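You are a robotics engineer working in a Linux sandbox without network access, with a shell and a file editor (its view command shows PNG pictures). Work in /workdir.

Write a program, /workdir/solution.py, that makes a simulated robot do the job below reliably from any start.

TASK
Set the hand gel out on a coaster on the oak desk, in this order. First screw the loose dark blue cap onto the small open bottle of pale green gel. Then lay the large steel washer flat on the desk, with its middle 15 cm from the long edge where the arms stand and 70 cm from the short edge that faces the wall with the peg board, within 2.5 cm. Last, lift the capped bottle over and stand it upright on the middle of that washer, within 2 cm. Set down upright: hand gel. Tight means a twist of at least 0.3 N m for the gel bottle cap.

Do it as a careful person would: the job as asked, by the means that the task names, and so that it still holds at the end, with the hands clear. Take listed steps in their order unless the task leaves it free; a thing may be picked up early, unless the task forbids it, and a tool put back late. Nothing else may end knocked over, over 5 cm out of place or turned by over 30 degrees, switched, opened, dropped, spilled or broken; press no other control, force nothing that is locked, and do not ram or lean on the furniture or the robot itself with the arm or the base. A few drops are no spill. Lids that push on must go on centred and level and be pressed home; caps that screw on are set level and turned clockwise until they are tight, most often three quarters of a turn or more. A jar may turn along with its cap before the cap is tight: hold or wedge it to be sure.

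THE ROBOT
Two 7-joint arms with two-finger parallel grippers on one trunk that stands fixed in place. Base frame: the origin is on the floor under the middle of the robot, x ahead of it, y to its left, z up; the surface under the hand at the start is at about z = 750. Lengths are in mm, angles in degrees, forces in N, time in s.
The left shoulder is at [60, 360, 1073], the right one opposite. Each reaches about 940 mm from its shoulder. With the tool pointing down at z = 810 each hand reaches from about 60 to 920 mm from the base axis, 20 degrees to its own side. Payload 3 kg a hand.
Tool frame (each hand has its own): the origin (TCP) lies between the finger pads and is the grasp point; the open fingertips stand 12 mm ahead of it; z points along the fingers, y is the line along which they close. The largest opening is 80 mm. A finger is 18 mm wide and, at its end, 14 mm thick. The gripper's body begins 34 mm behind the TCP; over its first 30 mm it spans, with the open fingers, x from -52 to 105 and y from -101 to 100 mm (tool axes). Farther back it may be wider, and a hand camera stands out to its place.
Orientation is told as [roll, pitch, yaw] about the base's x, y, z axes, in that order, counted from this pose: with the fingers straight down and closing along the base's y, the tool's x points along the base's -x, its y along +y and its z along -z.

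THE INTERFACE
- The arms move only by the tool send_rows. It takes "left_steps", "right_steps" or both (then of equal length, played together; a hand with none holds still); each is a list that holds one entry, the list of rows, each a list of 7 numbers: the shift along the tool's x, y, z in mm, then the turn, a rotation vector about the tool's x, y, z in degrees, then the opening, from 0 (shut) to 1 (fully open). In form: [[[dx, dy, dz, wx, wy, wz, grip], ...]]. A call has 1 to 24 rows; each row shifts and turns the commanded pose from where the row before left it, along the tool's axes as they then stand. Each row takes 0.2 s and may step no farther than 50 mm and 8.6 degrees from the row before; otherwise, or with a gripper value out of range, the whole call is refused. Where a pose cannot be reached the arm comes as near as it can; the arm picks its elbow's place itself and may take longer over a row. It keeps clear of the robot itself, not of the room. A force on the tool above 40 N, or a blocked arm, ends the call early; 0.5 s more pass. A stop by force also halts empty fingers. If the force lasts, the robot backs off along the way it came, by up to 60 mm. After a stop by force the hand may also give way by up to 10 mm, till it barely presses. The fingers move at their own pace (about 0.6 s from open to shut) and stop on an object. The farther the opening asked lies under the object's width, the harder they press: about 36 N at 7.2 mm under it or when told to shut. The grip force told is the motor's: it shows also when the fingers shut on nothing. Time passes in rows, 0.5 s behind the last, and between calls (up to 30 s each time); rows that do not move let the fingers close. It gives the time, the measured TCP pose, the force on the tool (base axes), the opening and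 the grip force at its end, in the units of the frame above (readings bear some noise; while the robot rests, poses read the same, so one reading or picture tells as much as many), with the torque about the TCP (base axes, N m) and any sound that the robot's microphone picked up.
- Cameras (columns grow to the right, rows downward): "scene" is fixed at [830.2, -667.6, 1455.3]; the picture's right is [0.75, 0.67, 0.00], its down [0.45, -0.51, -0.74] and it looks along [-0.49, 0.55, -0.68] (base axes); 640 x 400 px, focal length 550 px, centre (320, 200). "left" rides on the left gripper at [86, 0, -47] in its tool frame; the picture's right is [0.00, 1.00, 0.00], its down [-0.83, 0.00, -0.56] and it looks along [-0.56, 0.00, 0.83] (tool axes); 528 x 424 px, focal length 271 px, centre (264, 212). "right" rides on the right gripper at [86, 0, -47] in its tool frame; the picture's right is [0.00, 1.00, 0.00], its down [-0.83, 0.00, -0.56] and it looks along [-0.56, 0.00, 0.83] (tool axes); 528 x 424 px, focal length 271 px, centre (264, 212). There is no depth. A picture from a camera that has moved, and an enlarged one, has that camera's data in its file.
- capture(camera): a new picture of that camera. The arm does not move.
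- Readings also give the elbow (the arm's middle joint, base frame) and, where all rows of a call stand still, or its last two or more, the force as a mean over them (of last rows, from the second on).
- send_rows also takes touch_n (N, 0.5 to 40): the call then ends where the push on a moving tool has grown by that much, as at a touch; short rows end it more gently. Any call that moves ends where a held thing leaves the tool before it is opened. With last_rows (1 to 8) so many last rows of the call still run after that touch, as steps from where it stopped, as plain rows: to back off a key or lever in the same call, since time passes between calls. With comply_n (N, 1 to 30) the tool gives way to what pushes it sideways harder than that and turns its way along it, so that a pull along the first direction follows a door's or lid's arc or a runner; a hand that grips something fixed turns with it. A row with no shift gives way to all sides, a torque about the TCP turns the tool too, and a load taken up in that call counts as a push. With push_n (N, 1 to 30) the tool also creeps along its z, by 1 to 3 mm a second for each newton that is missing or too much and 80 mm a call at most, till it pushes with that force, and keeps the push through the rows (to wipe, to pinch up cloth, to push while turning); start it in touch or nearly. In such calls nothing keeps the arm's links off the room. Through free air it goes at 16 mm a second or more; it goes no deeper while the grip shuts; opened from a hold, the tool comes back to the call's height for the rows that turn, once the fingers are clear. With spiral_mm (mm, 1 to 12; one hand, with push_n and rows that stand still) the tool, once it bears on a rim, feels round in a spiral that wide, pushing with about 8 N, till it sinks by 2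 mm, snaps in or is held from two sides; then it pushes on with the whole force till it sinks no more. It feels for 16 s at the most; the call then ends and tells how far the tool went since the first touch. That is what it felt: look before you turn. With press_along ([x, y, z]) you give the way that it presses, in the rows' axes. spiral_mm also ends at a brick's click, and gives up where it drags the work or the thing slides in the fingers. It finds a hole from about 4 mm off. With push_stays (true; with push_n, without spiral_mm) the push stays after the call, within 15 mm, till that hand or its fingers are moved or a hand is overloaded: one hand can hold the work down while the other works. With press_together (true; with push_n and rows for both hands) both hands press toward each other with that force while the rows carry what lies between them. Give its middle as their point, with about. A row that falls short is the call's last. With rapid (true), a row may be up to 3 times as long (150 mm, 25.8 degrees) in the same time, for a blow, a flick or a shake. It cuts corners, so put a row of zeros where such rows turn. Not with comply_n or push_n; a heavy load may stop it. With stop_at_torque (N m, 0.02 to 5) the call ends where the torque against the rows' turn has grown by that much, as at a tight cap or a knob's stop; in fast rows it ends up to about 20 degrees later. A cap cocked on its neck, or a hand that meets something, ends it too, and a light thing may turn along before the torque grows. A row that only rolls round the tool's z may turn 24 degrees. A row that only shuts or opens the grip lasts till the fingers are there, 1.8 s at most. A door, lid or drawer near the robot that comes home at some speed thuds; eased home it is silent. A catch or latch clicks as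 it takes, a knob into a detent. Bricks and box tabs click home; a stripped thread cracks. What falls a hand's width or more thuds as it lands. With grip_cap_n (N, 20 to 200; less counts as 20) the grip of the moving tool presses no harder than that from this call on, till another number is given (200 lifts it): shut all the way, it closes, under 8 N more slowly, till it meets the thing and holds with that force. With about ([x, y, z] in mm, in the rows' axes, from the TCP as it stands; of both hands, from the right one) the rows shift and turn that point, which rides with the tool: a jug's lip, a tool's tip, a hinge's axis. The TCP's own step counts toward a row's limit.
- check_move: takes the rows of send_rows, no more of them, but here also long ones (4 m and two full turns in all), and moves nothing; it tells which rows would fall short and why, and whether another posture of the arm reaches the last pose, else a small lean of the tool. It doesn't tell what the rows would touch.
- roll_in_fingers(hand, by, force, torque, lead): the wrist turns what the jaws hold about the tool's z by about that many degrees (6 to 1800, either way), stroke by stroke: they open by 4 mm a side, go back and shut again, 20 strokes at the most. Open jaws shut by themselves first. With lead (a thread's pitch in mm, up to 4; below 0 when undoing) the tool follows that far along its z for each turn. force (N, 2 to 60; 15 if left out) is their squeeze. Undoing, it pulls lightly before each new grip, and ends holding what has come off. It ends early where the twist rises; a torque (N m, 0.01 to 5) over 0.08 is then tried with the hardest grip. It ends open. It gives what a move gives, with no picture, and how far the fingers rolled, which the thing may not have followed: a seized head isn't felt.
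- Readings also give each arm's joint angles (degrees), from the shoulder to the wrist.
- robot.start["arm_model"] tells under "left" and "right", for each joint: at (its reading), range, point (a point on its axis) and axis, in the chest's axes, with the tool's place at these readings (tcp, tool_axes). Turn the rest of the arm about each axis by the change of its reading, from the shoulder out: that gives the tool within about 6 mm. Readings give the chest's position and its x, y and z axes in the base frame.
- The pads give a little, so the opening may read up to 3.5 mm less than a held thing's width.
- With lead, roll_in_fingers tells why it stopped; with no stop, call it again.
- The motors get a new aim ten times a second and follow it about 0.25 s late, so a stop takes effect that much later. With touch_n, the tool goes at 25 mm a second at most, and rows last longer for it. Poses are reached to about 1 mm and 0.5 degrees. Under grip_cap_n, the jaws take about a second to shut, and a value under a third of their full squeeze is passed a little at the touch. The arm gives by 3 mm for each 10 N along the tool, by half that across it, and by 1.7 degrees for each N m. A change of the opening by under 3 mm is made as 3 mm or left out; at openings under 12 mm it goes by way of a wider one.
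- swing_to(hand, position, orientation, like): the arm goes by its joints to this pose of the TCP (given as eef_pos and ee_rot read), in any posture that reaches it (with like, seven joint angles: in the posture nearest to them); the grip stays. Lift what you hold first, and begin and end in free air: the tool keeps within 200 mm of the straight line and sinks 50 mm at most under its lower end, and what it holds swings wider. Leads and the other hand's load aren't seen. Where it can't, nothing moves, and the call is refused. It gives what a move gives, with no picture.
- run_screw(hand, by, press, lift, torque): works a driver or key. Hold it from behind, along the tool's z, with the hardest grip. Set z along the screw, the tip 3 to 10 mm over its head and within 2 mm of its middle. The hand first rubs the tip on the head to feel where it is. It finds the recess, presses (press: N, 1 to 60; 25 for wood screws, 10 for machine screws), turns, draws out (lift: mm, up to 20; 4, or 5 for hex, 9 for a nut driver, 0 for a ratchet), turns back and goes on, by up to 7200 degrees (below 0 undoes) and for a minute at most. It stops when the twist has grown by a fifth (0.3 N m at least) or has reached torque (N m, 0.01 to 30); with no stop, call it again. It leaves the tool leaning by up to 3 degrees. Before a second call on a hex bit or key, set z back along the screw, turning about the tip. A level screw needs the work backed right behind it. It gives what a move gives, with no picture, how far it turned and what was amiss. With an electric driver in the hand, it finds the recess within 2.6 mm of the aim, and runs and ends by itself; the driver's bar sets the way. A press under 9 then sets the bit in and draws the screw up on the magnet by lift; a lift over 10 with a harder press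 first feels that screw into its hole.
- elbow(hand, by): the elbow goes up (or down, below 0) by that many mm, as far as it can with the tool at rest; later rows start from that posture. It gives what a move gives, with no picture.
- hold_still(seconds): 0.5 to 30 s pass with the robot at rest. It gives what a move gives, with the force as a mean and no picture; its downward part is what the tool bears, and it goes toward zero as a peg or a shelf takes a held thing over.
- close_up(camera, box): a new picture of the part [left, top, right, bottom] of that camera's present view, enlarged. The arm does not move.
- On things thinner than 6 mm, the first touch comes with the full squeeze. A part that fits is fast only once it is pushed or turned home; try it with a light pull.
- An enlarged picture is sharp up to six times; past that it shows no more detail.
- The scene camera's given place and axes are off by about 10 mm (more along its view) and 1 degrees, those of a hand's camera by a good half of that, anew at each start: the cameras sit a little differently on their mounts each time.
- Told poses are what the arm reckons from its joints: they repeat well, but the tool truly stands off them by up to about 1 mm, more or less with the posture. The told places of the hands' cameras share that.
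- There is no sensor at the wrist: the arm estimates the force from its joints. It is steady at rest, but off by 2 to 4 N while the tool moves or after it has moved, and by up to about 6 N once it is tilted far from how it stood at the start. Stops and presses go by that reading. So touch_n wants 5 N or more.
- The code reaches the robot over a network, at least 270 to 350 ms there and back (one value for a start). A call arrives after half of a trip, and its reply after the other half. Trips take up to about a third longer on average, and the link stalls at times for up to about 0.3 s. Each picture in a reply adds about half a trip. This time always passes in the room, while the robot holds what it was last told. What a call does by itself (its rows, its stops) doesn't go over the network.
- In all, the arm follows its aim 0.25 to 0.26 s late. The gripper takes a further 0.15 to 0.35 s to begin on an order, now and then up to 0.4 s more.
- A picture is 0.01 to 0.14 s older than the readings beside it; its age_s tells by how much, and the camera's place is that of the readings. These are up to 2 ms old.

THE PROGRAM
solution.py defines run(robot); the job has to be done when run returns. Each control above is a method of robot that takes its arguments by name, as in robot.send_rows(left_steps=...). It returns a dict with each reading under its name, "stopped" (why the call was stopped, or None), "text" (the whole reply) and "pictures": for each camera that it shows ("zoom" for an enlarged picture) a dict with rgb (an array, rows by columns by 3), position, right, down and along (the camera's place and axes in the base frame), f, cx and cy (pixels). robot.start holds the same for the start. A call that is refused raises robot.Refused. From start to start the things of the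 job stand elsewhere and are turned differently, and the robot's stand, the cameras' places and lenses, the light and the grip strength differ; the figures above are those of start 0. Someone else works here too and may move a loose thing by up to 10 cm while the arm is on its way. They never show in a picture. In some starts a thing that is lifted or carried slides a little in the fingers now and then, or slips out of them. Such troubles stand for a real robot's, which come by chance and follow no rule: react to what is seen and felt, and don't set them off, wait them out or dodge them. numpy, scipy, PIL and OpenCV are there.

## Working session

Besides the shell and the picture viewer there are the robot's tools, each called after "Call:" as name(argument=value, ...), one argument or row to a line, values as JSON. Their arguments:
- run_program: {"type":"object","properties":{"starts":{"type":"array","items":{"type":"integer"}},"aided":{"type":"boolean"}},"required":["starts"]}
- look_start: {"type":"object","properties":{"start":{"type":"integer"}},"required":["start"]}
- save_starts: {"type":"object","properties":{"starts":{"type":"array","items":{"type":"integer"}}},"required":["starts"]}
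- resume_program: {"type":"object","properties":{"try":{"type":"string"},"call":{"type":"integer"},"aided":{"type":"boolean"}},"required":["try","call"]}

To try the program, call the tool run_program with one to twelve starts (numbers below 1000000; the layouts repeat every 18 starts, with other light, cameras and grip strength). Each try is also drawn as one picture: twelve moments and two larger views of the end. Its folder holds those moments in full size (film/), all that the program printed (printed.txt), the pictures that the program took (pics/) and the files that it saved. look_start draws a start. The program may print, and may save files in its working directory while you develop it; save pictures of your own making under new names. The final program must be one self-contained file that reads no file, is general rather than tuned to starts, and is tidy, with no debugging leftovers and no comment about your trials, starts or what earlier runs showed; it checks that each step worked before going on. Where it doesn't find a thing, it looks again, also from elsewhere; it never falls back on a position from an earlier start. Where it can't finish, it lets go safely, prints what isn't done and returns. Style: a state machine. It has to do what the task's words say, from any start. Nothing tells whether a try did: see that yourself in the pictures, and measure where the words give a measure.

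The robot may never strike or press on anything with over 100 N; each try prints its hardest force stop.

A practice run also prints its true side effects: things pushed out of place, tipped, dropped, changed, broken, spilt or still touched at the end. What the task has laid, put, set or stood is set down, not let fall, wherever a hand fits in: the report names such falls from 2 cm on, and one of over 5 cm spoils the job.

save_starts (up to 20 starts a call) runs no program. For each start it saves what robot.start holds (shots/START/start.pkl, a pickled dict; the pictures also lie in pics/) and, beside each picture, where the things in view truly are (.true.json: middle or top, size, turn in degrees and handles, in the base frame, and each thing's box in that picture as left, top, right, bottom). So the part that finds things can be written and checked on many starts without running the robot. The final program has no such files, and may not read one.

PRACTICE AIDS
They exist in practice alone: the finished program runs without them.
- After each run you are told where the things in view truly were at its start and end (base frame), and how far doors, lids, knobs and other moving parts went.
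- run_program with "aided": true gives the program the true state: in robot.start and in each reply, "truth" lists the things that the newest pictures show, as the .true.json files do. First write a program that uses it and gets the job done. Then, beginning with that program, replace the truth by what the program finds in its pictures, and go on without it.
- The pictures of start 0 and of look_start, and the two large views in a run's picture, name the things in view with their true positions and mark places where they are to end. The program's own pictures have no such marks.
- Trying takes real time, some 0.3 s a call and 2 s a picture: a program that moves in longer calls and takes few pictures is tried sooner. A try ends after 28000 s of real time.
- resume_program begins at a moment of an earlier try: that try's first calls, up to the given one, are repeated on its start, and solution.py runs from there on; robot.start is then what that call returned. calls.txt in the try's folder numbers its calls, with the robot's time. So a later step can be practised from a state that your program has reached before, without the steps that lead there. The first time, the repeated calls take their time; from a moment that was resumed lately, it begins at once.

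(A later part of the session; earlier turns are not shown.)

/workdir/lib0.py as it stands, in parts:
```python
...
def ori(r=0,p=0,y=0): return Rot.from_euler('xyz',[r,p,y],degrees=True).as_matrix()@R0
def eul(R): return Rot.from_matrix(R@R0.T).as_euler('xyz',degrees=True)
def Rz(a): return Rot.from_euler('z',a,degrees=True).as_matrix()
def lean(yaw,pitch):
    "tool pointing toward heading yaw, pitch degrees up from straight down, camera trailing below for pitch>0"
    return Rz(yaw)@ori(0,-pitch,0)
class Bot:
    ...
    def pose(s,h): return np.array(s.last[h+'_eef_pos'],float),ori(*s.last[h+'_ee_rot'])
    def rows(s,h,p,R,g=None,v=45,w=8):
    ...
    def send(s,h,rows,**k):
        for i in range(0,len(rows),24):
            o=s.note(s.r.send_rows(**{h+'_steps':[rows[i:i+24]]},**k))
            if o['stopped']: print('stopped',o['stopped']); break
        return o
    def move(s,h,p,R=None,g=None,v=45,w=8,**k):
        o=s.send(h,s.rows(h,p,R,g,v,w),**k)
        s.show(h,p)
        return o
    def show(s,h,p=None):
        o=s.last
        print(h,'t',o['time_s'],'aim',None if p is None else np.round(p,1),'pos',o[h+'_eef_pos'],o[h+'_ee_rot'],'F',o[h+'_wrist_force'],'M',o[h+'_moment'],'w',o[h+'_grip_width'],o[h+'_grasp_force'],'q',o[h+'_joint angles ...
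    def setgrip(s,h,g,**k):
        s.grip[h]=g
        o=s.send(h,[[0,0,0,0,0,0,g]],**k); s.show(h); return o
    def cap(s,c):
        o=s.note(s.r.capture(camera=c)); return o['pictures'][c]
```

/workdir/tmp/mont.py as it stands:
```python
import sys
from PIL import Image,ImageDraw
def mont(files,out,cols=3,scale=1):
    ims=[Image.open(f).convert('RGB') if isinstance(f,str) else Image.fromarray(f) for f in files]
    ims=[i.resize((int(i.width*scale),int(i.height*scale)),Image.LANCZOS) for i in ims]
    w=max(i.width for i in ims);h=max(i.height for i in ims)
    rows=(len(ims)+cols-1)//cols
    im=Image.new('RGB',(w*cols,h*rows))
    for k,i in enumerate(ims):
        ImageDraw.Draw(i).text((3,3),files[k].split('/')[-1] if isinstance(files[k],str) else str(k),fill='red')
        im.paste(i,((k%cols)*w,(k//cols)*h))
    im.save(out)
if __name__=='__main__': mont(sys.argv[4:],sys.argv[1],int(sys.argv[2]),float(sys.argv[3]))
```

```bash
cd /workdir; python3 tmp/mont.py tmp/m.png 3 1 $(ls runs/004_start15/pics/*zoom.png); cat > kin.py <<'E'
import numpy as np,pickle
from lib0 import *
from scipy.optimize import least_squares
S=pickle.load(open('/workdir/shots/0/start.pkl','rb'))
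def rodr(a,t):
    K=np.array([[0,-a[2],a[1]],[a[2],0,-a[0]],[-a[1],a[0],0]]); return np.eye(3)+np.sin(t)*K+(1-np.cos(t))*K@K
class Arm:
    def __init__(s,h,start=S):
        m=start['arm_model'][h]; c=np.array(start['chest position'])
        s.at=np.array(m['at']); s.ax=np.array(m['axis']); s.ax/=np.linalg.norm(s.ax,axis=1)[:,None]; s.pt=np.array(m['point'])+c; s.rng=np.array(m['range']); s.tcp=np.array(m['tcp'])+c; s.R=np.array(m['tool_axes']).T
    def fk(s,q):
        R=np.eye(3);t=np.zeros(3);P=[];A=[]
        for i in range(7):
            P.append(R@s.pt[i]+t);A.append(R@s.ax[i])
            Ri=rodr(s.ax[i],np.radians(q[i]-s.at[i])); t=R@(s.pt[i]-Ri@s.pt[i])+t; R=R@Ri
        return R@s.tcp+t,R@s.R,np.array(P),np.array(A)
    def ik(s,p,R,q0,margin=5,it=150):
        q=np.array(q0,float); lo=s.rng[:,0]+margin; hi=s.rng[:,1]-margin; mid=(lo+hi)/2; half=(hi-lo)/2
        for k in range(it):
            t,Rt,P,A=s.fk(q); e=np.r_[(p-t)/300,Rot.from_matrix(R@Rt.T).as_rotvec()]
            J=np.vstack([np.cross(A,t-P).T/300,A.T])
            Ji=J.T@np.linalg.inv(J@J.T+1e-3*np.eye(6))
            g=-((q-mid)/half)**5*0.15*(k<it-20)
            dq=Ji@e+(np.eye(7)-Ji@J)@g
            dq*=min(1,0.25/np.abs(dq).max())
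            q=np.clip(q+np.degrees(dq),lo,hi)
        t,Rt,P,A=s.fk(q)
        return q,np.linalg.norm(p-t)+5*np.degrees(Rot.from_matrix(R@Rt.T).magnitude())
    def margin(s,q): return np.minimum(q-s.rng[:,0],s.rng[:,1]-q).min()
def side(yaw,down=0):
    "tool z toward heading yaw, `down` degrees below level, camera above"
    a=np.radians(down); z=np.array([np.cos(a),0,-np.sin(a)]); x=np.array([np.sin(a),0,np.cos(a)]); return Rz(yaw)@np.c_[x,np.cross(z,x),z]
E
cat > tmp/t1.py <<'E'
import sys; sys.path.insert(0,'/workdir')
from kin import *
A=Arm('left')
print(A.fk([-36.4, -22.6, 19.7, 147.6, -66.5, 55.1, 114.9])[0], eul(A.fk([-36.4, -22.6, 19.7, 147.6, -66.5, 55.1, 114.9])[1]))
rng=np.random.default_rng(0)
for P in ([500,-100,808],[550,-250,808],[500,50,808],[620,0,808]):
  for yaw in (-30,-50,-70,-90,-110,-130):
    best=None
    for k in range(6):
        q0=np.array([30,30,0,110,0,50,-45])+rng.normal(size=7)*[20,20,20,20,90,30,90]
        q,e=A.ik(np.array(P),side(yaw,5),q0,it=80)
        pts=A.fk(q)[2]
        if e<1 and pts[3,2]>1000 and (best is None or A.margin(q)>best[0]): best=(A.margin(q),q.round(0),pts[3].round(0),pts[5].round(0))
    print(P,yaw,best)
E
python3 tmp/t1.py
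```

```text
[ 450.4517403   600.22072584 1100.22507674] [  0.11361199 -60.04237825  89.9094562 ]
[500, -100, 808] -30 (np.float64(20.754978469924737), array([  97.,   54.,  -42.,  122., -143.,   55.,   19.]), array([  77.,   64., 1210.]), array([314., -25., 909.]))
[500, -100, 808] -50 (np.float64(10.777905168768001), array([-19.,  71.,  55., 123., 153.,  55., -45.]), array([ 379.,  400., 1131.]), array([419.,  94., 888.]))
[500, -100, 808] -70 (np.float64(33.64154155206526), array([-11.,  59.,  47., 119., 130.,  47., -16.]), array([ 365.,  357., 1189.]), array([454.,  95., 910.]))
[500, -100, 808] -90 (np.float64(52.20677993825878), array([ 15.,  46.,  18., 115., 112.,  65.,  14.]), array([ 326.,  261., 1234.]), array([479.,  99., 911.]))
[500, -100, 808] -110 (np.float64(48.98165952491899), array([ 28.,  50.,   1., 104.,  95.,  81.,  26.]), array([ 320.,  220., 1213.]), array([532., 101., 905.]))
[500, -100, 808] -130 (np.float64(40.487518068099625), array([30., 59., -3., 87., 79., 95., 33.]), array([ 334.,  209., 1168.]), array([591.,  84., 899.]))
[550, -250, 808] -30 (np.float64(31.66272709066655), array([  88.,   67.,  -41.,   86., -131.,   38.,    4.]), array([ 123.,   46., 1137.]), array([ 375., -156.,  913.]))
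[550, -250, 808] -50 None
[550, -250, 808] -70 (np.float64(29.106527883447797), array([ 11.,  70.,  45.,  86., 134.,  36., -10.]), array([ 359.,  241., 1127.]), array([497., -58., 912.]))
[550, -250, 808] -90 (np.float64(35.05456677334845), array([ 22.,  64.,  27.,  83., 107.,  48.,  23.]), array([ 338.,  205., 1146.]), array([516., -51., 907.]))
[550, -250, 808] -110 (np.float64(30.774274735792133), array([31., 68., 12., 70., 91., 68., 41.]), array([ 329.,  180., 1115.]), array([564., -42., 892.]))
[550, -250, 808] -130 None
[500, 50, 808] -30 (np.float64(14.391643216118553), array([ 105.,   60.,  -50.,  141., -150.,   66.,   39.]), array([  42.,   55., 1187.]), array([299., 102., 894.]))
[500, 50, 808] -50 (np.float64(24.487906150721614), array([-34.,  56.,  49., 139., 140.,  58., -30.]), array([ 337.,  473., 1204.]), array([406., 232., 902.]))
[500, 50, 808] -70 (np.float64(39.44471241311311), array([-15.,  42.,  31., 135., 119.,  63.,  -3.]), array([ 327.,  388., 1260.]), array([437., 238., 914.]))
[500, 50, 808] -90 (np.float64(47.44845667175592), array([-19.,  47.,  34., 127.,  90.,  61.,  11.]), array([ 337.,  407., 1240.]), array([483., 249., 912.]))
[500, 50, 808] -110 (np.float64(53.895753537557766), array([ 20.,  45.,  -7., 115.,  85.,  92.,  20.]), array([ 328.,  274., 1238.]), array([540., 247., 908.]))
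[500, 50, 808] -130 (np.float64(47.09343256107967), array([ 12.,  52.,   3., 100.,  63.,  96.,  26.]), array([ 353.,  296., 1203.]), array([598., 228., 905.]))
[620, 0, 808] -30 (np.float64(7.766394626114334), array([  93.,   69.,  -54.,  118., -156.,   55.,   42.]), array([ 112.,   44., 1139.]), array([417.,  49., 891.]))
[620, 0, 808] -50 (np.float64(23.362924975661656), array([-19.,  59.,  45., 115., 141.,  49., -20.]), array([ 363.,  405., 1186.]), array([515., 171., 909.]))
[620, 0, 808] -70 (np.float64(45.66001367305181), array([ -1.,  49.,  23., 111., 118.,  59.,  10.]), array([ 349.,  331., 1223.]), array([537., 181., 912.]))
[620, 0, 808] -90 (np.float64(46.75341697801142), array([  4.,  52.,  15., 102.,  95.,  69.,  25.]), array([ 356.,  318., 1204.]), array([583., 199., 905.]))
[620, 0, 808] -110 (np.float64(39.74581770794979), array([10., 59.,  6., 86., 78., 85., 35.]), array([ 367.,  297., 1164.]), array([641., 205., 898.]))
[620, 0, 808] -130 (np.float64(26.353098873752046), array([ 17.,  73.,  -5.,  60.,  73., 107.,  43.]), array([ 373.,  269., 1089.]), array([703., 192., 890.]))
```

View /workdir/tmp/m.png

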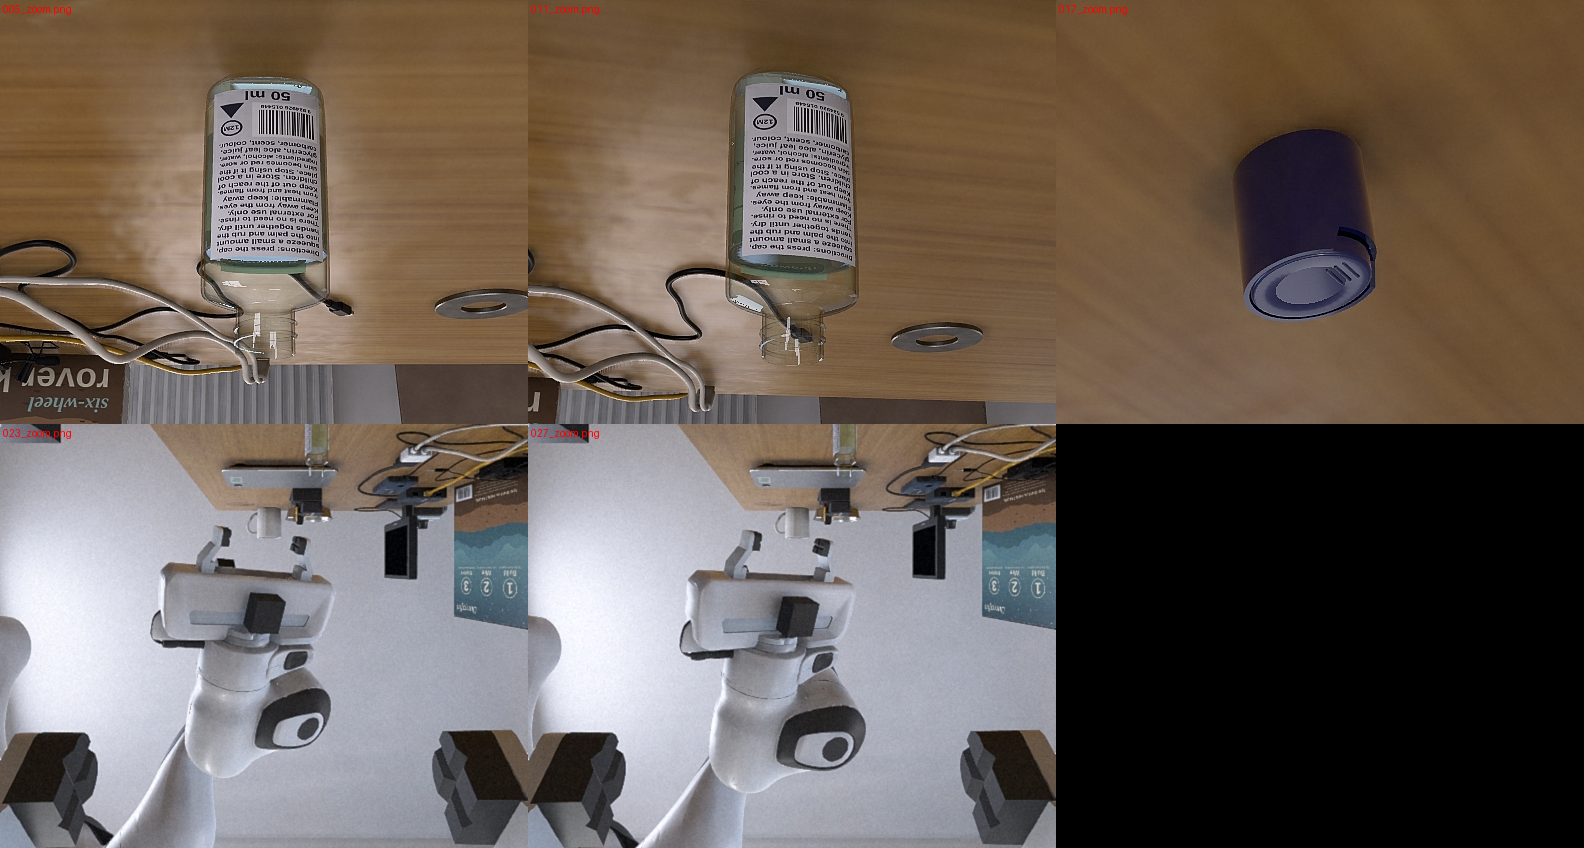

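```bash
cd /workdir; cat >> lib0.py <<'E'
def brief(o):
    return ' | '.join(l for l in o['text'].split('\n') if not l.startswith(('left_','right_','chest','time_s')))
def tr(b,*names):
    for n in names or ('hand gel bottle','gel bottle cap'):
        print('      T',{k:v for k,v in b.truth[n].items() if k not in('box','size')})
def zoom(b,c,P,half):
    p=b.cap(c); d=np.array(P)-p['position']
    u=p['cx']+p['f']*d@p['right']/(d@p['along']); v=p['cy']+p['f']*d@p['down']/(d@p['along'])
    b.r.close_up(camera=c,box=[int(max(0,u-half)),int(max(0,v-half)),int(min(p['rgb'].shape[1],u+half)),int(min(p['rgb'].shape[0],v+half))])
def side(yaw,down=0):
    a=np.radians(down); z=np.array([np.cos(a),0,-np.sin(a)]); x=np.array([np.sin(a),0,np.cos(a)]); return Rz(yaw)@np.c_[x,np.cross(z,x),z]
E
cat > solution.py <<'E'
import sys,os
sys.path.insert(0,'/workdir')
from lib0 import *
def run(robot):
    b=Bot(robot)
    B=np.array(b.truth['hand gel bottle']['centre']); C=np.array(b.truth['gel bottle cap']['centre']); W=np.array(b.truth['large steel washer']['centre'])
    h='right'
    b.move(h,[C[0],C[1],900],ori(),g=0.6)
    b.move(h,[C[0],C[1],790],ori())
    b.move(h,[C[0],C[1],768],ori(),v=10)
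    b.setgrip(h,0); b.cap(h); tr(b)
    b.move(h,[C[0],C[1],900],ori())
    b.move('left',[B[0],B[1]+300,1000],lean(-90,0))
    b.move('left',[B[0],B[1]+200,920],lean(-90,45))
    b.move(h,[B[0],B[1],900],ori())
    b.move(h,[B[0],B[1],865],ori(),v=10); b.move(h,[B[0],B[1],865],ori(),v=10); zoom(b,h,[B[0],B[1],845],100); zoom(b,'left',[B[0],B[1],830],50); tr(b)
    o=b.move(h,[B[0],B[1],835],ori(),v=2,touch_n=5); print(brief(o)); zoom(b,'left',[B[0],B[1],830],50); tr(b)
    o=b.send(h,[[0,0,0,0,0,0,0]]*5,push_n=8); b.show(h); print(brief(o)); tr(b)
    for i in range(4):
        o=b.send(h,[[0,0,0,0,0,6,0]]*5,push_n=8); b.show(h); print(brief(o)); tr(b)
    zoom(b,'left',[B[0],B[1],830],50)
E
```

```text
(no output)
```

Call:
run_program(
  starts=[15],
  aided=true,
)

```text
start 15: the program ran to its end; ended at 38 s after 25 calls; force stops 1, the hardest at 58 N; side effects: gel bottle/cap is still touched; picture: runs/005_start15/film.png
truly, at the start (base frame, mm): hand gel bottle middle [563.0, -287.0, 794.0], turned 86.0 degrees; large steel washer middle [820.0, -133.0, 752.0], turned 146.0 degrees; oak desk top top [475.0, 150.0, 750.0], turned -90.0 degrees; rechargeable battery middle [637.0, 379.0, 778.0], turned 95.0 degrees; rechargeable battery middle [673.0, 379.0, 778.0], turned -16.0 degrees; test button middle [760.0, 385.0, 786.0], slid to -0.0 (shut 0.0, open 2.0); blue press top middle [500.0, -150.0, 774.0], turned to 0.0 degrees (shut 0.0, open 20.0); rechargeable battery middle [637.0, 415.0, 778.0], turned 58.0 degrees; rechargeable battery middle [673.0, 415.0, 778.0], turned -53.0 degrees; video adapter middle [752.0, -486.0, 759.0], turned 0.0 degrees; battery tester lid middle [811.0, 385.0, 806.0], turned to -0.0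 degrees (shut 0.0, open 125.0); gel bottle cap middle [500.0, -150.0, 760.0], turned -90.0 degrees; battery rack middle [655.0, 415.0, 761.0], turned -90.0 degrees; battery tester middle [792.0, 385.0, 779.0], turned -90.0 degrees; monitor lead plug middle [752.0, -541.0, 758.0], turned 0.0 degrees; front thumb screw middle [739.0, -560.0, 758.0], turned to 0.0 degrees (shut 0.0, open 720.0)
truly, at the end (base frame, mm): hand gel bottle middle [565.0, -286.0, 794.0], turned 81.0 degrees; large steel washer middle [820.0, -133.0, 752.0], turned 146.0 degrees; oak desk top top [475.0, 150.0, 750.0], turned -90.0 degrees; blue press top middle [565.0, -286.0, 853.0], turned to 0.0 degrees (shut 0.0, open 20.0); gel bottle cap middle [565.0, -286.0, 839.0], turned 150.0 degrees; small usb plug middle [828.0, -233.0, 753.0], turned -58.0 degrees; video adapter middle [752.0, -486.0, 759.0], turned 0.0 degrees; audio lead middle [846.0, -353.0, 759.0]; adapter lead middle [867.0, -370.0, 769.0]; monitor lead plug middle [752.0, -541.0, 758.0], turned 0.0 degrees; power lead middle [832.0, -456.0, 754.0]; usb lead middle [842.0, -466.0, 752.0]; parts scale middle [530.0, -655.0, 759.0], turned -90.0 degrees; microphone plug middle [837.0, -625.0, 754.0], turned 99.0 degrees; parts scale tare button middle [444.0, -710.0, 769.0], slid to -0.0 (shut 0.0, open 2.0); clip microphone middle [951.0, -495.0, 768.0], turned -90.0 degrees
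truly, parts that move: test button slides from 0 (shut) to 2 (open) mm: -0 at the start, -0 to -0 on the way, -0 at the end; blue press top turns from 0 (shut) to 20 (open) degrees: 0 at the start, 0 to 0 on the way, 0 at the end; battery tester lid turns from 0 (shut) to 125 (open) degrees: -0 at the start, -0 to -0 on the way, -0 at the end; front thumb screw turns from 0 (shut) to 720 (open) degrees: 0 at the start, 0 to 0 on the way, 0 at the end; back thumb screw turns from 0 (shut) to 720 (open) degrees: 0 at the start, 0 to 0 on the way, 0 at the end; parts scale tare button slides from 0 (shut) to 2 (open) mm: -0 at the start, -0 to -0 on the way, -0 at the end
0.28, -0.07] w 22.6 29.9 q [1.4, 16.1, 6.4, 135.7, -4.5, 28.3, 11.3]
right joints allow a turn about the tool's z of: [150.0, -260.0] | stops so far: 1, the hardest at 58 N
      T {'name': 'hand gel bottle', 'centre': [563.0, -288.0, 794.0], 'yaw': 87.0, 'tilt': 0, 'foot_top_z': [750.0, 839.0]}
      T {'name': 'gel bottle cap', 'centre': [564.0, -288.0, 840.0], 'yaw': -90.0, 'tilt': 0, 'foot_top_z': [830.0, 849.0]}
right t 30.8 aim None pos [563.7, -287.6, 848.0] [-0.1, -0.3, -29.9] F [-0.2, -1.7, 8.2] M [-0.29, 0.27, -0.01] w 22.6 30.3 q [6.6, 16.0, 1.5, 135.8, -1.4, 28.1, 39.2]
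right joints allow a turn about the tool's z of: [120.0, -290.0] | stops so far: 1, the hardest at 58 N
      T {'name': 'hand gel bottle', 'centre': [563.0, -288.0, 794.0], 'yaw': 85.0, 'tilt': 0, 'foot_top_z': [750.0, 839.0]}
      T {'name': 'gel bottle cap', 'centre': [563.0, -287.0, 839.0], 'yaw': -120.0, 'tilt': 0, 'foot_top_z': [830.0, 849.0]}
right t 32.7 aim None pos [563.3, -287.9, 847.7] [0.0, -0.2, -59.8] F [-1.5, 0.7, 8.0] M [-0.26, 0.15, -0.04] w 22.6 30.1 q [11.8, 16.1, -3.4, 135.8, 1.6, 28.1, 66.8]
right joints allow a turn about the tool's z of: [90.0, -320.0] | stops so far: 1, the hardest at 58 N
      T {'name': 'hand gel bottle', 'centre': [563.0, -287.0, 794.0], 'yaw': 84.0, 'tilt': 0, 'foot_top_z': [750.0, 839.0]}
      T {'name': 'gel bottle cap', 'centre': [563.0, -287.0, 839.0], 'yaw': -150.0, 'tilt': 0, 'foot_top_z': [829.0, 849.0]}
right t 34.8 aim None pos [563.3, -287.4, 847.4] [0.1, -0.4, -89.8] F [-2.1, 1.2, 7.3] M [-0.12, 0.17, 0.06] w 22.6 30.1 q [17.3, 16.3, -8.6, 135.7, 4.3, 28.2, 95.1]
right joints allow a turn about the tool's z of: [60.0, -350.0] | stops so far: 1, the hardest at 58 N
      T {'name': 'hand gel bottle', 'centre': [564.0, -287.0, 794.0], 'yaw': 81.0, 'tilt': 0, 'foot_top_z': [750.0, 839.0]}
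      T {'name': 'gel bottle cap', 'centre': [564.0, -287.0, 839.0], 'yaw': -180.0, 'tilt': 0, 'foot_top_z': [829.0, 849.0]}
right t 36.7 aim None pos [563.8, -287.1, 847.2] [0.0, -0.1, -119.9] F [-0.6, -0.1, 7.9] M [-0.33, 0.5, 0.04] w 22.6 30.0 q [29.3, 17.3, -19.8, 135.4, 11.8, 28.9, 119.9]
right joints allow a turn about the tool's z of: [30.0, -360.0] | stops so far: 1, the hardest at 58 N
      T {'name': 'hand gel bottle', 'centre': [564.0, -286.0, 794.0], 'yaw': 81.0, 'tilt': 0, 'foot_top_z': [750.0, 839.0]}
      T {'name': 'gel bottle cap', 'centre': [565.0, -286.0, 839.0], 'yaw': 150.0, 'tilt': 0, 'foot_top_z': [829.0, 848.0]}
```

```bash
cd /workdir; head -24 runs/005_start15/printed.txt | cut -c1-260; python3 tmp/mont.py tmp/m.png 4 0.9 $(ls runs/005_start15/pics/*zoom.png)
```

```text
right t 2.9 aim [ 500. -150.  900.] pos [499.5, -150.3, 901.0] [0.0, 0.1, 0.0] F [1.1, 1.3, -1.6] M [-0.29, 0.27, -0.08] w 48.1 0.1 q [10.8, 6.1, 14.5, 139.7, -2.7, 34.5, 27.4]
right t 5.1 aim [ 500. -150.  790.] pos [500.4, -149.4, 789.4] [0.0, 0.1, 0.1] F [0.3, 1.0, -0.3] M [-0.2, 0.07, 0.12] w 48.1 0.0 q [14.1, 23.1, 9.7, 138.2, -11.5, 19.5, 33.8]
right t 6.6 aim [ 500. -150.  768.] pos [500.3, -150.0, 768.5] [-0.1, 0.1, 0.1] F [0.9, 1.6, 1.2] M [-0.26, 0.27, 0.01] w 48.1 0.0 q [15.1, 26.5, 8.3, 137.3, -12.7, 17.0, 34.7]
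right t 8.6 aim None pos [500.3, -150.0, 768.5] [0.0, 0.1, 0.1] F [0.9, 1.6, 1.1] M [-0.27, 0.29, 0.0] w 22.6 30.0 q [15.1, 26.4, 8.3, 137.3, -12.7, 17.0, 34.7]
      T {'name': 'hand gel bottle', 'centre': [563.0, -287.0, 794.0], 'yaw': 86.0, 'tilt': 0, 'foot_top_z': [750.0, 839.0]}
      T {'name': 'gel bottle cap', 'centre': [500.0, -150.0, 760.0], 'yaw': -90.0, 'tilt': 0, 'foot_top_z': [750.0, 770.0]}
right t 10.7 aim [ 500. -150.  900.] pos [498.4, -150.3, 899.3] [0.2, -0.3, 0.0] F [1.2, 1.5, -1.9] M [-0.33, 0.22, -0.04] w 22.6 30.6 q [10.5, 6.0, 14.8, 140.3, -2.8, 33.5, 27.6]
left t 13.9 aim [ 563.   13. 1000.] pos [563.0, 13.7, 1000.5] [0.1, 0.2, -89.9] F [2.1, -0.4, -0.1] M [-0.08, 0.16, 0.01] w 79.9 0.1 q [18.4, 15.3, 17.4, 109.9, -5.7, 55.6, -51.5]
stopped stopped in row 6 (left hand): the force on the tool passed its limit at 58 N (the readings are from after the stop) (hand on the other arm); the commanded pose is now the measured one
left t 16.0 aim [563. -87. 920.] pos [569.0, -53.7, 942.8] [-1.7, -36.5, -91.5] F [2.2, -2.0, 0.5] M [-0.04, 0.04, -0.27] w 79.9 0.1 q [0.9, 26.3, 36.7, 115.4, 35.1, 29.4, -88.7]
right t 17.7 aim [ 563. -287.  900.] pos [562.7, -285.9, 900.7] [0.0, 0.3, -0.1] F [0.7, 1.4, -1.5] M [-0.27, 0.11, 0.15] w 22.6 29.9 q [0.7, 9.0, 7.6, 135.4, -2.0, 35.9, 9.8]
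right t 19.4 aim [ 563. -287.  865.] pos [562.6, -287.4, 864.6] [0.1, -0.2, -0.1] F [0.0, 1.9, 1.1] M [-0.35, 0.25, -0.04] w 22.6 30.2 q [0.9, 13.6, 7.0, 136.2, -3.1, 30.2, 10.5]
right t 20.4 aim [ 563. -287.  865.] pos [563.1, -287.1, 865.2] [0.0, 0.4, 0.4] F [-0.6, 1.4, -1.6] M [-0.22, 0.07, -0.1] w 22.6 30.3 q [0.9, 13.7, 7.1, 135.6, -3.2, 31.2, 10.1]
      T {'name': 'hand gel bottle', 'centre': [563.0, -287.0, 794.0], 'yaw': 86.0, 'tilt': 0, 'foot_top_z': [750.0, 839.0]}
      T {'name': 'gel bottle cap', 'centre': [563.0, -288.0, 857.0], 'yaw': -90.0, 'tilt': 0, 'foot_top_z': [847.0, 867.0]}
stopped stopped in row 12 (right hand): the force on the tool changed by as much as was asked; the commanded pose now lies on the row's line, as far along as the tool got
right t 25.9 aim [ 563. -287.  835.] pos [563.6, -287.7, 848.4] [-0.3, 0.0, 0.3] F [-0.3, 1.6, -1.1] M [-0.24, 0.08, -0.18] w 22.6 30.0 q [1.3, 16.0, 6.5, 135.8, -4.4, 28.4, 11.1]
right joints allow a turn about the tool's z of: [150.0, -260.0] | stops so far: 1, the hardest at 58 N | stopped in row 12 (right hand): the force on the tool changed by as much as was asked; the commanded pose now lies on the row's line, as far along as the 
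      T {'name': 'hand gel bottle', 'centre': [563.0, -288.0, 795.0], 'yaw': 87.0, 'tilt': 0, 'foot_top_z': [750.0, 839.0]}
      T {'name': 'gel bottle cap', 'centre': [563.0, -288.0, 840.0], 'yaw': -90.0, 'tilt': 0, 'foot_top_z': [830.0, 850.0]}
right t 28.9 aim None pos [564.2, -287.2, 848.3] [-0.3, -0.2, 0.3] F [-1.0, -0.4, 10.9] M [-0.33, 0.28, -0.07] w 22.6 29.9 q [1.4, 16.1, 6.4, 135.7, -4.5, 28.3, 11.3]
right joints allow a turn about the tool's z of: [150.0, -260.0] | stops so far: 1, the hardest at 58 N
      T {'name': 'hand gel bottle', 'centre': [563.0, -288.0, 794.0], 'yaw': 87.0, 'tilt': 0, 'foot_top_z': [750.0, 839.0]}
      T {'name': 'gel bottle cap', 'centre': [564.0, -288.0, 840.0], 'yaw': -90.0, 'tilt': 0, 'foot_top_z': [830.0, 849.0]}
```

View /workdir/tmp/m.png

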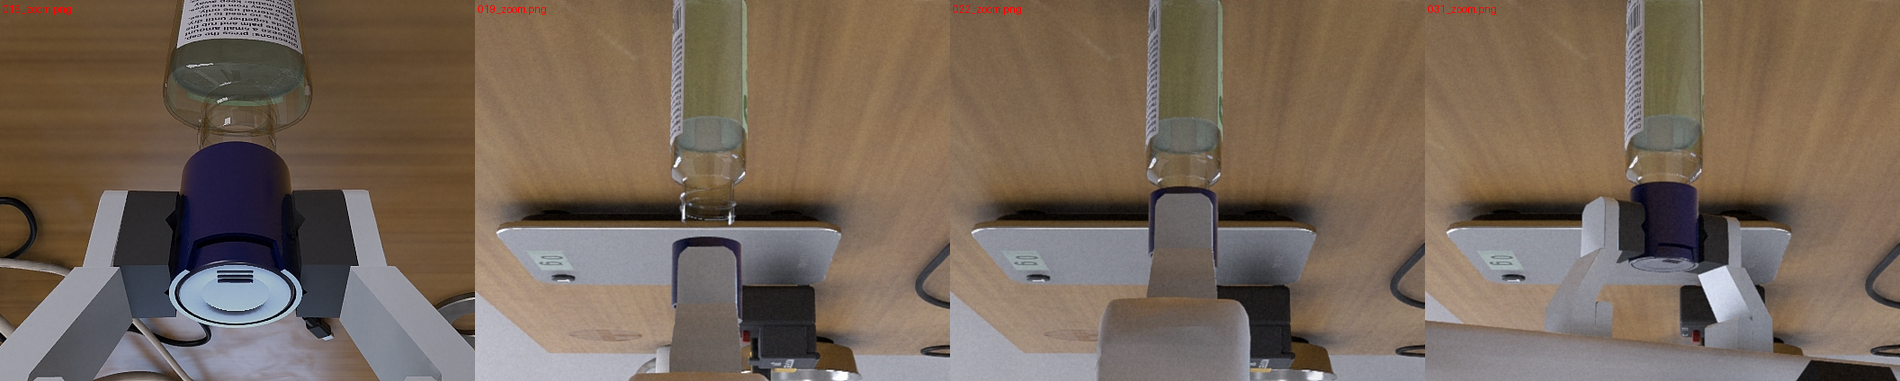

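```bash
cd /workdir; tail -3 runs/005_start15/calls.txt; cat >> lib0.py <<'E'
def show2(b,h,o=None):
    o=o or b.last
    B=b.truth['hand gel bottle'];C=b.truth['gel bottle cap']
    print(h[0],o[h+'_eef_pos'],o[h+'_ee_rot'],'F',o[h+'_wrist_force'],'M',o[h+'_moment'],'w',o[h+'_grip_width'],'| B',B['centre'],B['yaw'],B['tilt'],'C',C['centre'],C['yaw'],C['tilt'],'rel',(B['yaw']-C['yaw'])%360,(o['stopped'] or '')[:90])
E
cat > solution.py <<'E'
import sys,os
sys.path.insert(0,'/workdir')
from lib0 import *
def run(robot):
    b=Bot(robot); h='right'
    b.cap('right')
    b.move('left',[500,200,1050],lean(-90,0))
    b.grip[h]=0.45
    b.send(h,[[0,0,0,0,0,0,.45]]); show2(b,h)
    b.send(h,[[0,0,0,0,0,-20,.45]]*11); show2(b,h)
    b.send(h,[[0,0,0,0,0,0,0]]); show2(b,h)
    for i in range(7):
        o=b.send(h,[[0,0,0,0,0,6,0]]*5,push_n=10); show2(b,h)
    b.send(h,[[0,0,0,0,0,0,.45]]); show2(b,h)
    b.send(h,[[0,0,0,0,0,-21,.45]]*10); show2(b,h)
    b.send(h,[[0,0,0,0,0,0,0]]); show2(b,h)
    for i in range(3):
        o=b.send(h,[[0,0,0,0,0,4,0]]*5,push_n=10); show2(b,h)
    for i in range(3):
        o=b.send(h,[[0,0,0,0,0,4,0]]*5,push_n=20); show2(b,h)
    for i in range(3):
        o=b.send(h,[[0,0,0,0,0,4,0]]*5,push_n=30); show2(b,h)
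    zoom(b,h,b.pose(h)[0],100)
E
```

```text
23 36.7 s send_rows
24 37.0 s capture
25 37.6 s close_up
```

Call:
resume_program(
  try="runs/005_start15",
  call=23,
  aided=true,
)

```text
start 15: the program ran to its end; ended at 84 s after 26 calls; force stops 1, the hardest at 58 N; side effects: gel bottle is still touched; gel bottle/cap is still touched; picture: runs/006_start15/film.png
truly, at the start (base frame, mm): hand gel bottle middle [563.0, -287.0, 794.0], turned 86.0 degrees; large steel washer middle [820.0, -133.0, 752.0], turned 146.0 degrees; oak desk top top [475.0, 150.0, 750.0], turned -90.0 degrees; rechargeable battery middle [637.0, 379.0, 778.0], turned 95.0 degrees; rechargeable battery middle [673.0, 379.0, 778.0], turned -16.0 degrees; test button middle [760.0, 385.0, 786.0], slid to -0.0 (shut 0.0, open 2.0); blue press top middle [500.0, -150.0, 774.0], turned to 0.0 degrees (shut 0.0, open 20.0); rechargeable battery middle [637.0, 415.0, 778.0], turned 58.0 degrees; rechargeable battery middle [673.0, 415.0, 778.0], turned -53.0 degrees; video adapter middle [752.0, -486.0, 759.0], turned 0.0 degrees; battery tester lid middle [811.0, 385.0, 806.0], turned to -0.0 degrees (shut 0.0, open 125.0); gel bottle cap middle [500.0, -150.0, 760.0], turned -90.0 degrees; battery rack middle [655.0, 415.0, 761.0], turned -90.0 degrees; battery tester middle [792.0, 385.0, 779.0], turned -90.0 degrees; monitor lead plug middle [752.0, -541.0, 758.0], turned 0.0 degrees; front thumb screw middle [739.0, -560.0, 758.0], turned to 0.0 degrees (shut 0.0, open 720.0)
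truly, at the end (base frame, mm): hand gel bottle middle [568.0, -286.0, 794.0], turned 3.0 degrees; large steel washer middle [820.0, -133.0, 752.0], turned 146.0 degrees; oak desk top top [475.0, 150.0, 750.0], turned -90.0 degrees; gel bottle cap middle [568.0, -286.0, 836.0], turned 121.0 degrees; blue press top middle [568.0, -286.0, 850.0], turned to -0.0 degrees (shut 0.0, open 20.0); small usb plug middle [828.0, -233.0, 753.0], turned -58.0 degrees; video adapter middle [752.0, -486.0, 759.0], turned 0.0 degrees; audio lead middle [846.0, -353.0, 759.0]; adapter lead middle [867.0, -370.0, 769.0]; monitor lead plug middle [752.0, -541.0, 758.0], turned 0.0 degrees; power lead middle [832.0, -456.0, 754.0]; usb lead middle [842.0, -466.0, 752.0]; rechargeable battery middle [637.0, 379.0, 778.0], turned 95.0 degrees; rechargeable battery middle [673.0, 379.0, 778.0], turned -16.0 degrees; rechargeable battery middle [637.0, 415.0, 778.0], turned 58.0 degrees; parts scale middle [530.0, -655.0, 759.0], turned -90.0 degrees
truly, parts that move: test button slides from 0 (shut) to 2 (open) mm: -0 at the start, -0 to -0 on the way, -0 at the end; blue press top turns from 0 (shut) to 20 (open) degrees: 0 at the start, 0 to 0 on the way, -0 at the end; battery tester lid turns from 0 (shut) to 125 (open) degrees: -0 at the start, -0 to -0 on the way, -0 at the end; front thumb screw turns from 0 (shut) to 720 (open) degrees: 0 at the start, 0 to 0 on the way, 0 at the end; back thumb screw turns from 0 (shut) to 720 (open) degrees: 0 at the start, 0 to 0 on the way, 0 at the end
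.8] M [-0.2, 0.14, -0.1] w 22.2 | B [566.0, -288.0, 794.0] 72.0 1 C [566.0, -288.0, 837.0] 0.0 1 rel 72.0 
r [565.2, -287.3, 841.8] [0.5, -0.1, -80.0] F [0.5, 2.6, 10.8] M [-0.2, -0.03, 0.02] w 22.2 | B [566.0, -288.0, 794.0] 72.0 0 C [566.0, -288.0, 837.0] -30.0 0 rel 102.0 
r [565.2, -287.8, 841.8] [0.5, 0.1, -109.7] F [1.1, 3.1, 10.0] M [-0.3, 0.14, -0.03] w 22.2 | B [565.0, -288.0, 794.0] 70.0 0 C [565.0, -288.0, 837.0] -60.0 0 rel 130.0 
r [565.2, -288.1, 841.9] [0.5, 0.1, -109.8] F [-0.4, 2.4, 0.2] M [-0.42, 0.12, -0.07] w 36.3 | B [565.0, -289.0, 794.0] 70.0 0 C [565.0, -289.0, 837.0] -60.0 0 rel 130.0 
r [563.4, -287.2, 837.2] [-0.1, 0.2, 100.5] F [0.5, 0.5, 0.2] M [-0.08, 0.24, -0.06] w 36.3 | B [565.0, -289.0, 794.0] 70.0 0 C [565.0, -289.0, 837.0] -60.0 0 rel 130.0 
r [563.5, -287.4, 837.2] [-0.1, 0.2, 100.0] F [0.6, 0.9, -0.1] M [-0.12, 0.29, -0.04] w 22.6 | B [565.0, -289.0, 795.0] 70.0 1 C [564.0, -289.0, 837.0] -60.0 1 rel 130.0 
r [564.6, -287.1, 836.8] [-0.1, 0.3, 80.3] F [-0.4, 0.6, 8.1] M [-0.2, 0.31, 0.01] w 22.6 | B [565.0, -289.0, 794.0] 68.0 0 C [565.0, -289.0, 837.0] -79.0 1 rel 147.0 
r [565.0, -287.1, 836.6] [-0.4, 0.2, 60.1] F [-0.6, 1.2, 9.7] M [-0.23, 0.25, 0.03] w 22.6 | B [565.0, -289.0, 794.0] 67.0 1 C [565.0, -288.0, 837.0] -100.0 1 rel 167.0 
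r [565.1, -287.1, 836.7] [-0.5, 0.1, 40.1] F [-0.4, -0.1, 7.7] M [-0.11, 0.06, -0.04] w 22.6 | B [565.0, -289.0, 795.0] 66.0 1 C [565.0, -288.0, 837.0] -120.0 1 rel 186.0 
r [566.0, -287.4, 836.2] [-0.5, -0.4, 20.0] F [-0.5, -1.7, 20.5] M [-0.11, 0.39, 0.04] w 22.6 | B [565.0, -288.0, 794.0] 66.0 1 C [565.0, -288.0, 836.0] -140.0 1 rel 206.0 
r [566.0, -287.6, 836.1] [-0.4, -0.6, 0.1] F [-0.2, -1.5, 20.3] M [-0.04, -0.08, 0.01] w 22.6 | B [565.0, -288.0, 794.0] 66.0 1 C [565.0, -288.0, 836.0] -159.0 1 rel 225.0 
r [566.0, -287.9, 835.9] [-0.1, -0.4, -19.8] F [-0.5, 0.2, 17.6] M [-0.52, 0.12, 0.21] w 22.6 | B [565.0, -288.0, 794.0] 61.0 0 C [565.0, -288.0, 836.0] -179.0 0 rel 240.0 
r [567.0, -286.7, 835.6] [0.3, -0.7, -39.9] F [-0.6, -1.1, 28.6] M [-0.21, 0.38, 0.04] w 22.6 | B [566.0, -286.0, 794.0] 43.0 0 C [566.0, -286.0, 836.0] 161.0 0 rel 242.0 
r [567.8, -287.0, 835.8] [0.5, -0.7, -59.9] F [-0.4, 0.4, 31.2] M [-0.5, 0.22, 0.06] w 22.6 | B [568.0, -286.0, 794.0] 23.0 0 C [568.0, -286.0, 836.0] 141.0 1 rel 242.0 
r [567.8, -287.4, 835.8] [0.7, -0.5, -80.0] F [0.1, -1.3, 31.9] M [-0.46, 0.41, 0.03] w 22.6 | B [568.0, -286.0, 794.0] 3.0 0 C [568.0, -286.0, 836.0] 121.0 1 rel 242.0
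```

```bash
cd /workdir; cat runs/006_start15/printed.txt | cut -c1-200 | head -12;  python3 tmp/mont.py tmp/m.png 4 0.9 $(ls runs/006_start15/pics/*zoom.png) runs/006_start15/film/11*
```

```text
left t 39.6 aim [ 500  200 1050] pos [499.6, 200.7, 1049.9] [0.3, -0.1, -90.0] F [0.4, -0.8, 0.1] M [0.03, -0.06, -0.13] w 79.9 0.0 q [-5.7, -13.7, 24.7, 135.8, 6.8, 56.5, -75.4]
r [564.0, -287.1, 847.3] [0.2, -0.2, -120.0] F [1.5, -0.1, -1.7] M [-0.25, 0.43, -0.03] w 36.6 | B [565.0, -287.0, 794.0] 81.0 0 C [565.0, -287.0, 839.0] 150.0 0 rel 291.0 
r [563.0, -286.8, 843.7] [-0.3, 0.5, 100.5] F [1.1, 0.9, 0.0] M [-0.07, 0.12, -0.06] w 36.6 | B [565.0, -287.0, 794.0] 81.0 0 C [565.0, -287.0, 839.0] 150.0 0 rel 291.0 
r [563.0, -286.9, 843.8] [-0.3, 0.4, 100.1] F [0.6, 0.6, 0.0] M [-0.16, -0.01, -0.16] w 22.2 | B [564.0, -287.0, 795.0] 81.0 1 C [563.0, -287.0, 839.0] 150.0 1 rel 291.0 
r [564.2, -287.2, 843.0] [0.0, 0.2, 69.9] F [-1.6, 1.8, 8.3] M [-0.1, 0.18, -0.03] w 22.2 | B [565.0, -287.0, 794.0] 77.0 0 C [565.0, -287.0, 838.0] 120.0 1 rel 317.0 
r [564.3, -287.2, 842.8] [0.0, 0.0, 39.9] F [0.0, 1.0, 11.1] M [-0.05, 0.49, -0.07] w 22.2 | B [565.0, -287.0, 794.0] 76.0 0 C [565.0, -287.0, 838.0] 90.0 1 rel 346.0 
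r [564.6, -286.9, 842.5] [0.0, 0.0, 10.2] F [-0.3, 0.8, 7.8] M [-0.17, 0.27, -0.22] w 22.2 | B [566.0, -287.0, 794.0] 75.0 1 C [565.0, -287.0, 838.0] 60.0 1 rel 15.0 
r [565.2, -287.0, 842.3] [0.0, -0.1, -20.0] F [0.2, 0.9, 9.3] M [-0.03, 0.3, 0.12] w 22.2 | B [566.0, -288.0, 794.0] 74.0 0 C [566.0, -287.0, 838.0] 30.0 1 rel 44.0 
r [565.1, -287.2, 842.0] [0.3, -0.1, -50.0] F [1.5, 2.3, 9.8] M [-0.2, 0.14, -0.1] w 22.2 | B [566.0, -288.0, 794.0] 72.0 1 C [566.0, -288.0, 837.0] 0.0 1 rel 72.0 
r [565.2, -287.3, 841.8] [0.5, -0.1, -80.0] F [0.5, 2.6, 10.8] M [-0.2, -0.03, 0.02] w 22.2 | B [566.0, -288.0, 794.0] 72.0 0 C [566.0, -288.0, 837.0] -30.0 0 rel 102.0 
r [565.2, -287.8, 841.8] [0.5, 0.1, -109.7] F [1.1, 3.1, 10.0] M [-0.3, 0.14, -0.03] w 22.2 | B [565.0, -288.0, 794.0] 70.0 0 C [565.0, -288.0, 837.0] -60.0 0 rel 130.0 
r [565.2, -288.1, 841.9] [0.5, 0.1, -109.8] F [-0.4, 2.4, 0.2] M [-0.42, 0.12, -0.07] w 36.3 | B [565.0, -289.0, 794.0] 70.0 0 C [565.0, -289.0, 837.0] -60.0 0 rel 130.0 
```

View /workdir/tmp/m.png

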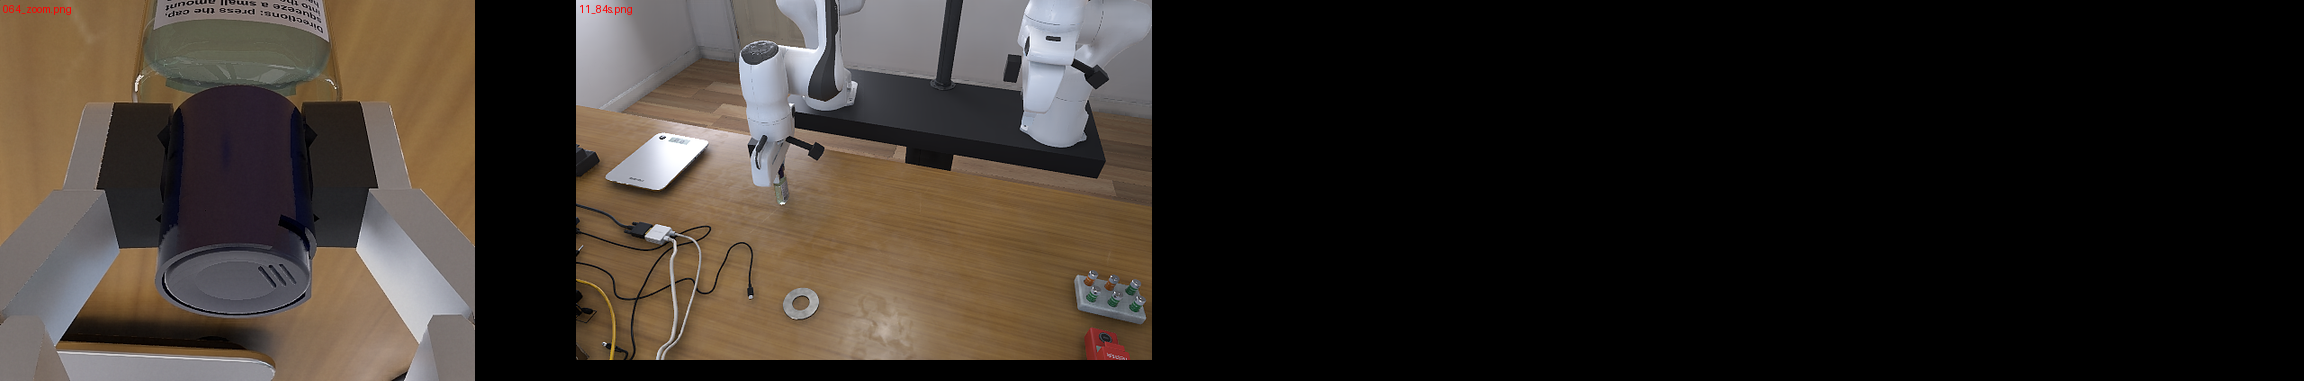

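```bash
cd /workdir; cat >> lib0.py <<'E'
def go(b,h,p,R=None,g=None,v=45,w=8,fine=0,**k):
    if R is None: R=b.pose(h)[1]
    o=b.send(h,b.rows(h,p,R,g,v,w),**k)
    for i in range(fine):
        if np.linalg.norm(b.pose(h)[0]-p)<0.3: break
        o=b.send(h,b.rows(h,p,R,g,v,w))
    return o
def grip(b,h,mm,**k):
    b.grip[h]=mm/80; return b.send(h,[[0,0,0,0,0,0,mm/80]],**k)
E
cat > solution.py <<'E'
import sys,os
sys.path.insert(0,'/workdir')
from lib0 import *
def run(robot):
    b=Bot(robot)
    B=np.array(b.truth['hand gel bottle']['centre']); C=np.array(b.truth['gel bottle cap']['centre']); W=np.array(b.truth['large steel washer']['centre'])
    h='right'
    go(b,'left',[450,400,1050],ori())
    go(b,h,[B[0]+86,B[1],940],ori(),fine=1); zoom(b,h,B,60)
    go(b,h,[B[0]+83,B[1],940],ori(0,20,0),fine=1); zoom(b,h,B,60)
    P=B+[3,-3,0]
    go(b,h,[P[0],P[1],900],ori(0,0,100-0)); show2(b,h)
    go(b,h,[P[0],P[1],810],ori(0,0,100),v=15,fine=2); show2(b,h)
    grip(b,h,0); show2(b,h); b.cap(h)
    grip(b,h,60); show2(b,h)
    go(b,h,[P[0],P[1],810],ori(0,0,10),fine=2); show2(b,h)
    grip(b,h,0); show2(b,h); b.cap(h)
    grip(b,h,60); show2(b,h)
    go(b,h,[P[0],P[1],810],ori(0,0,100),fine=2); show2(b,h)
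    grip(b,h,0); show2(b,h)
    grip(b,h,60); show2(b,h)
    go(b,h,[P[0],P[1],900],ori(0,0,0))
    go(b,h,[C[0],C[1],900],ori(),g=0.6)
    go(b,h,[C[0],C[1],790],ori())
    go(b,h,[C[0],C[1],768],ori(),v=10,fine=2)
    grip(b,h,0); show2(b,h)
    go(b,h,[C[0],C[1],880],ori())
    for off in [(0,0),(1.5,0),(0,1.5),(-2.5,0),(0,-2.5),(3.5,0),(0,3.5)]:
        B=np.array(b.truth['hand gel bottle']['centre']); print('offset',off)
        go(b,h,[B[0]+off[0],B[1]+off[1],880],ori())
        go(b,h,[B[0]+off[0],B[1]+off[1],861],ori(),v=10,fine=2); show2(b,h)
        go(b,h,[B[0]+off[0],B[1]+off[1],843],ori(),v=1.5,touch_n=5); show2(b,h)
        b.send(h,[[0,0,0,0,0,0,0]]*5,push_n=5); show2(b,h)
        go(b,h,b.pose(h)[0]+[0,0,20],ori(),v=5); show2(b,h)
E
```

```text
(no output)
```

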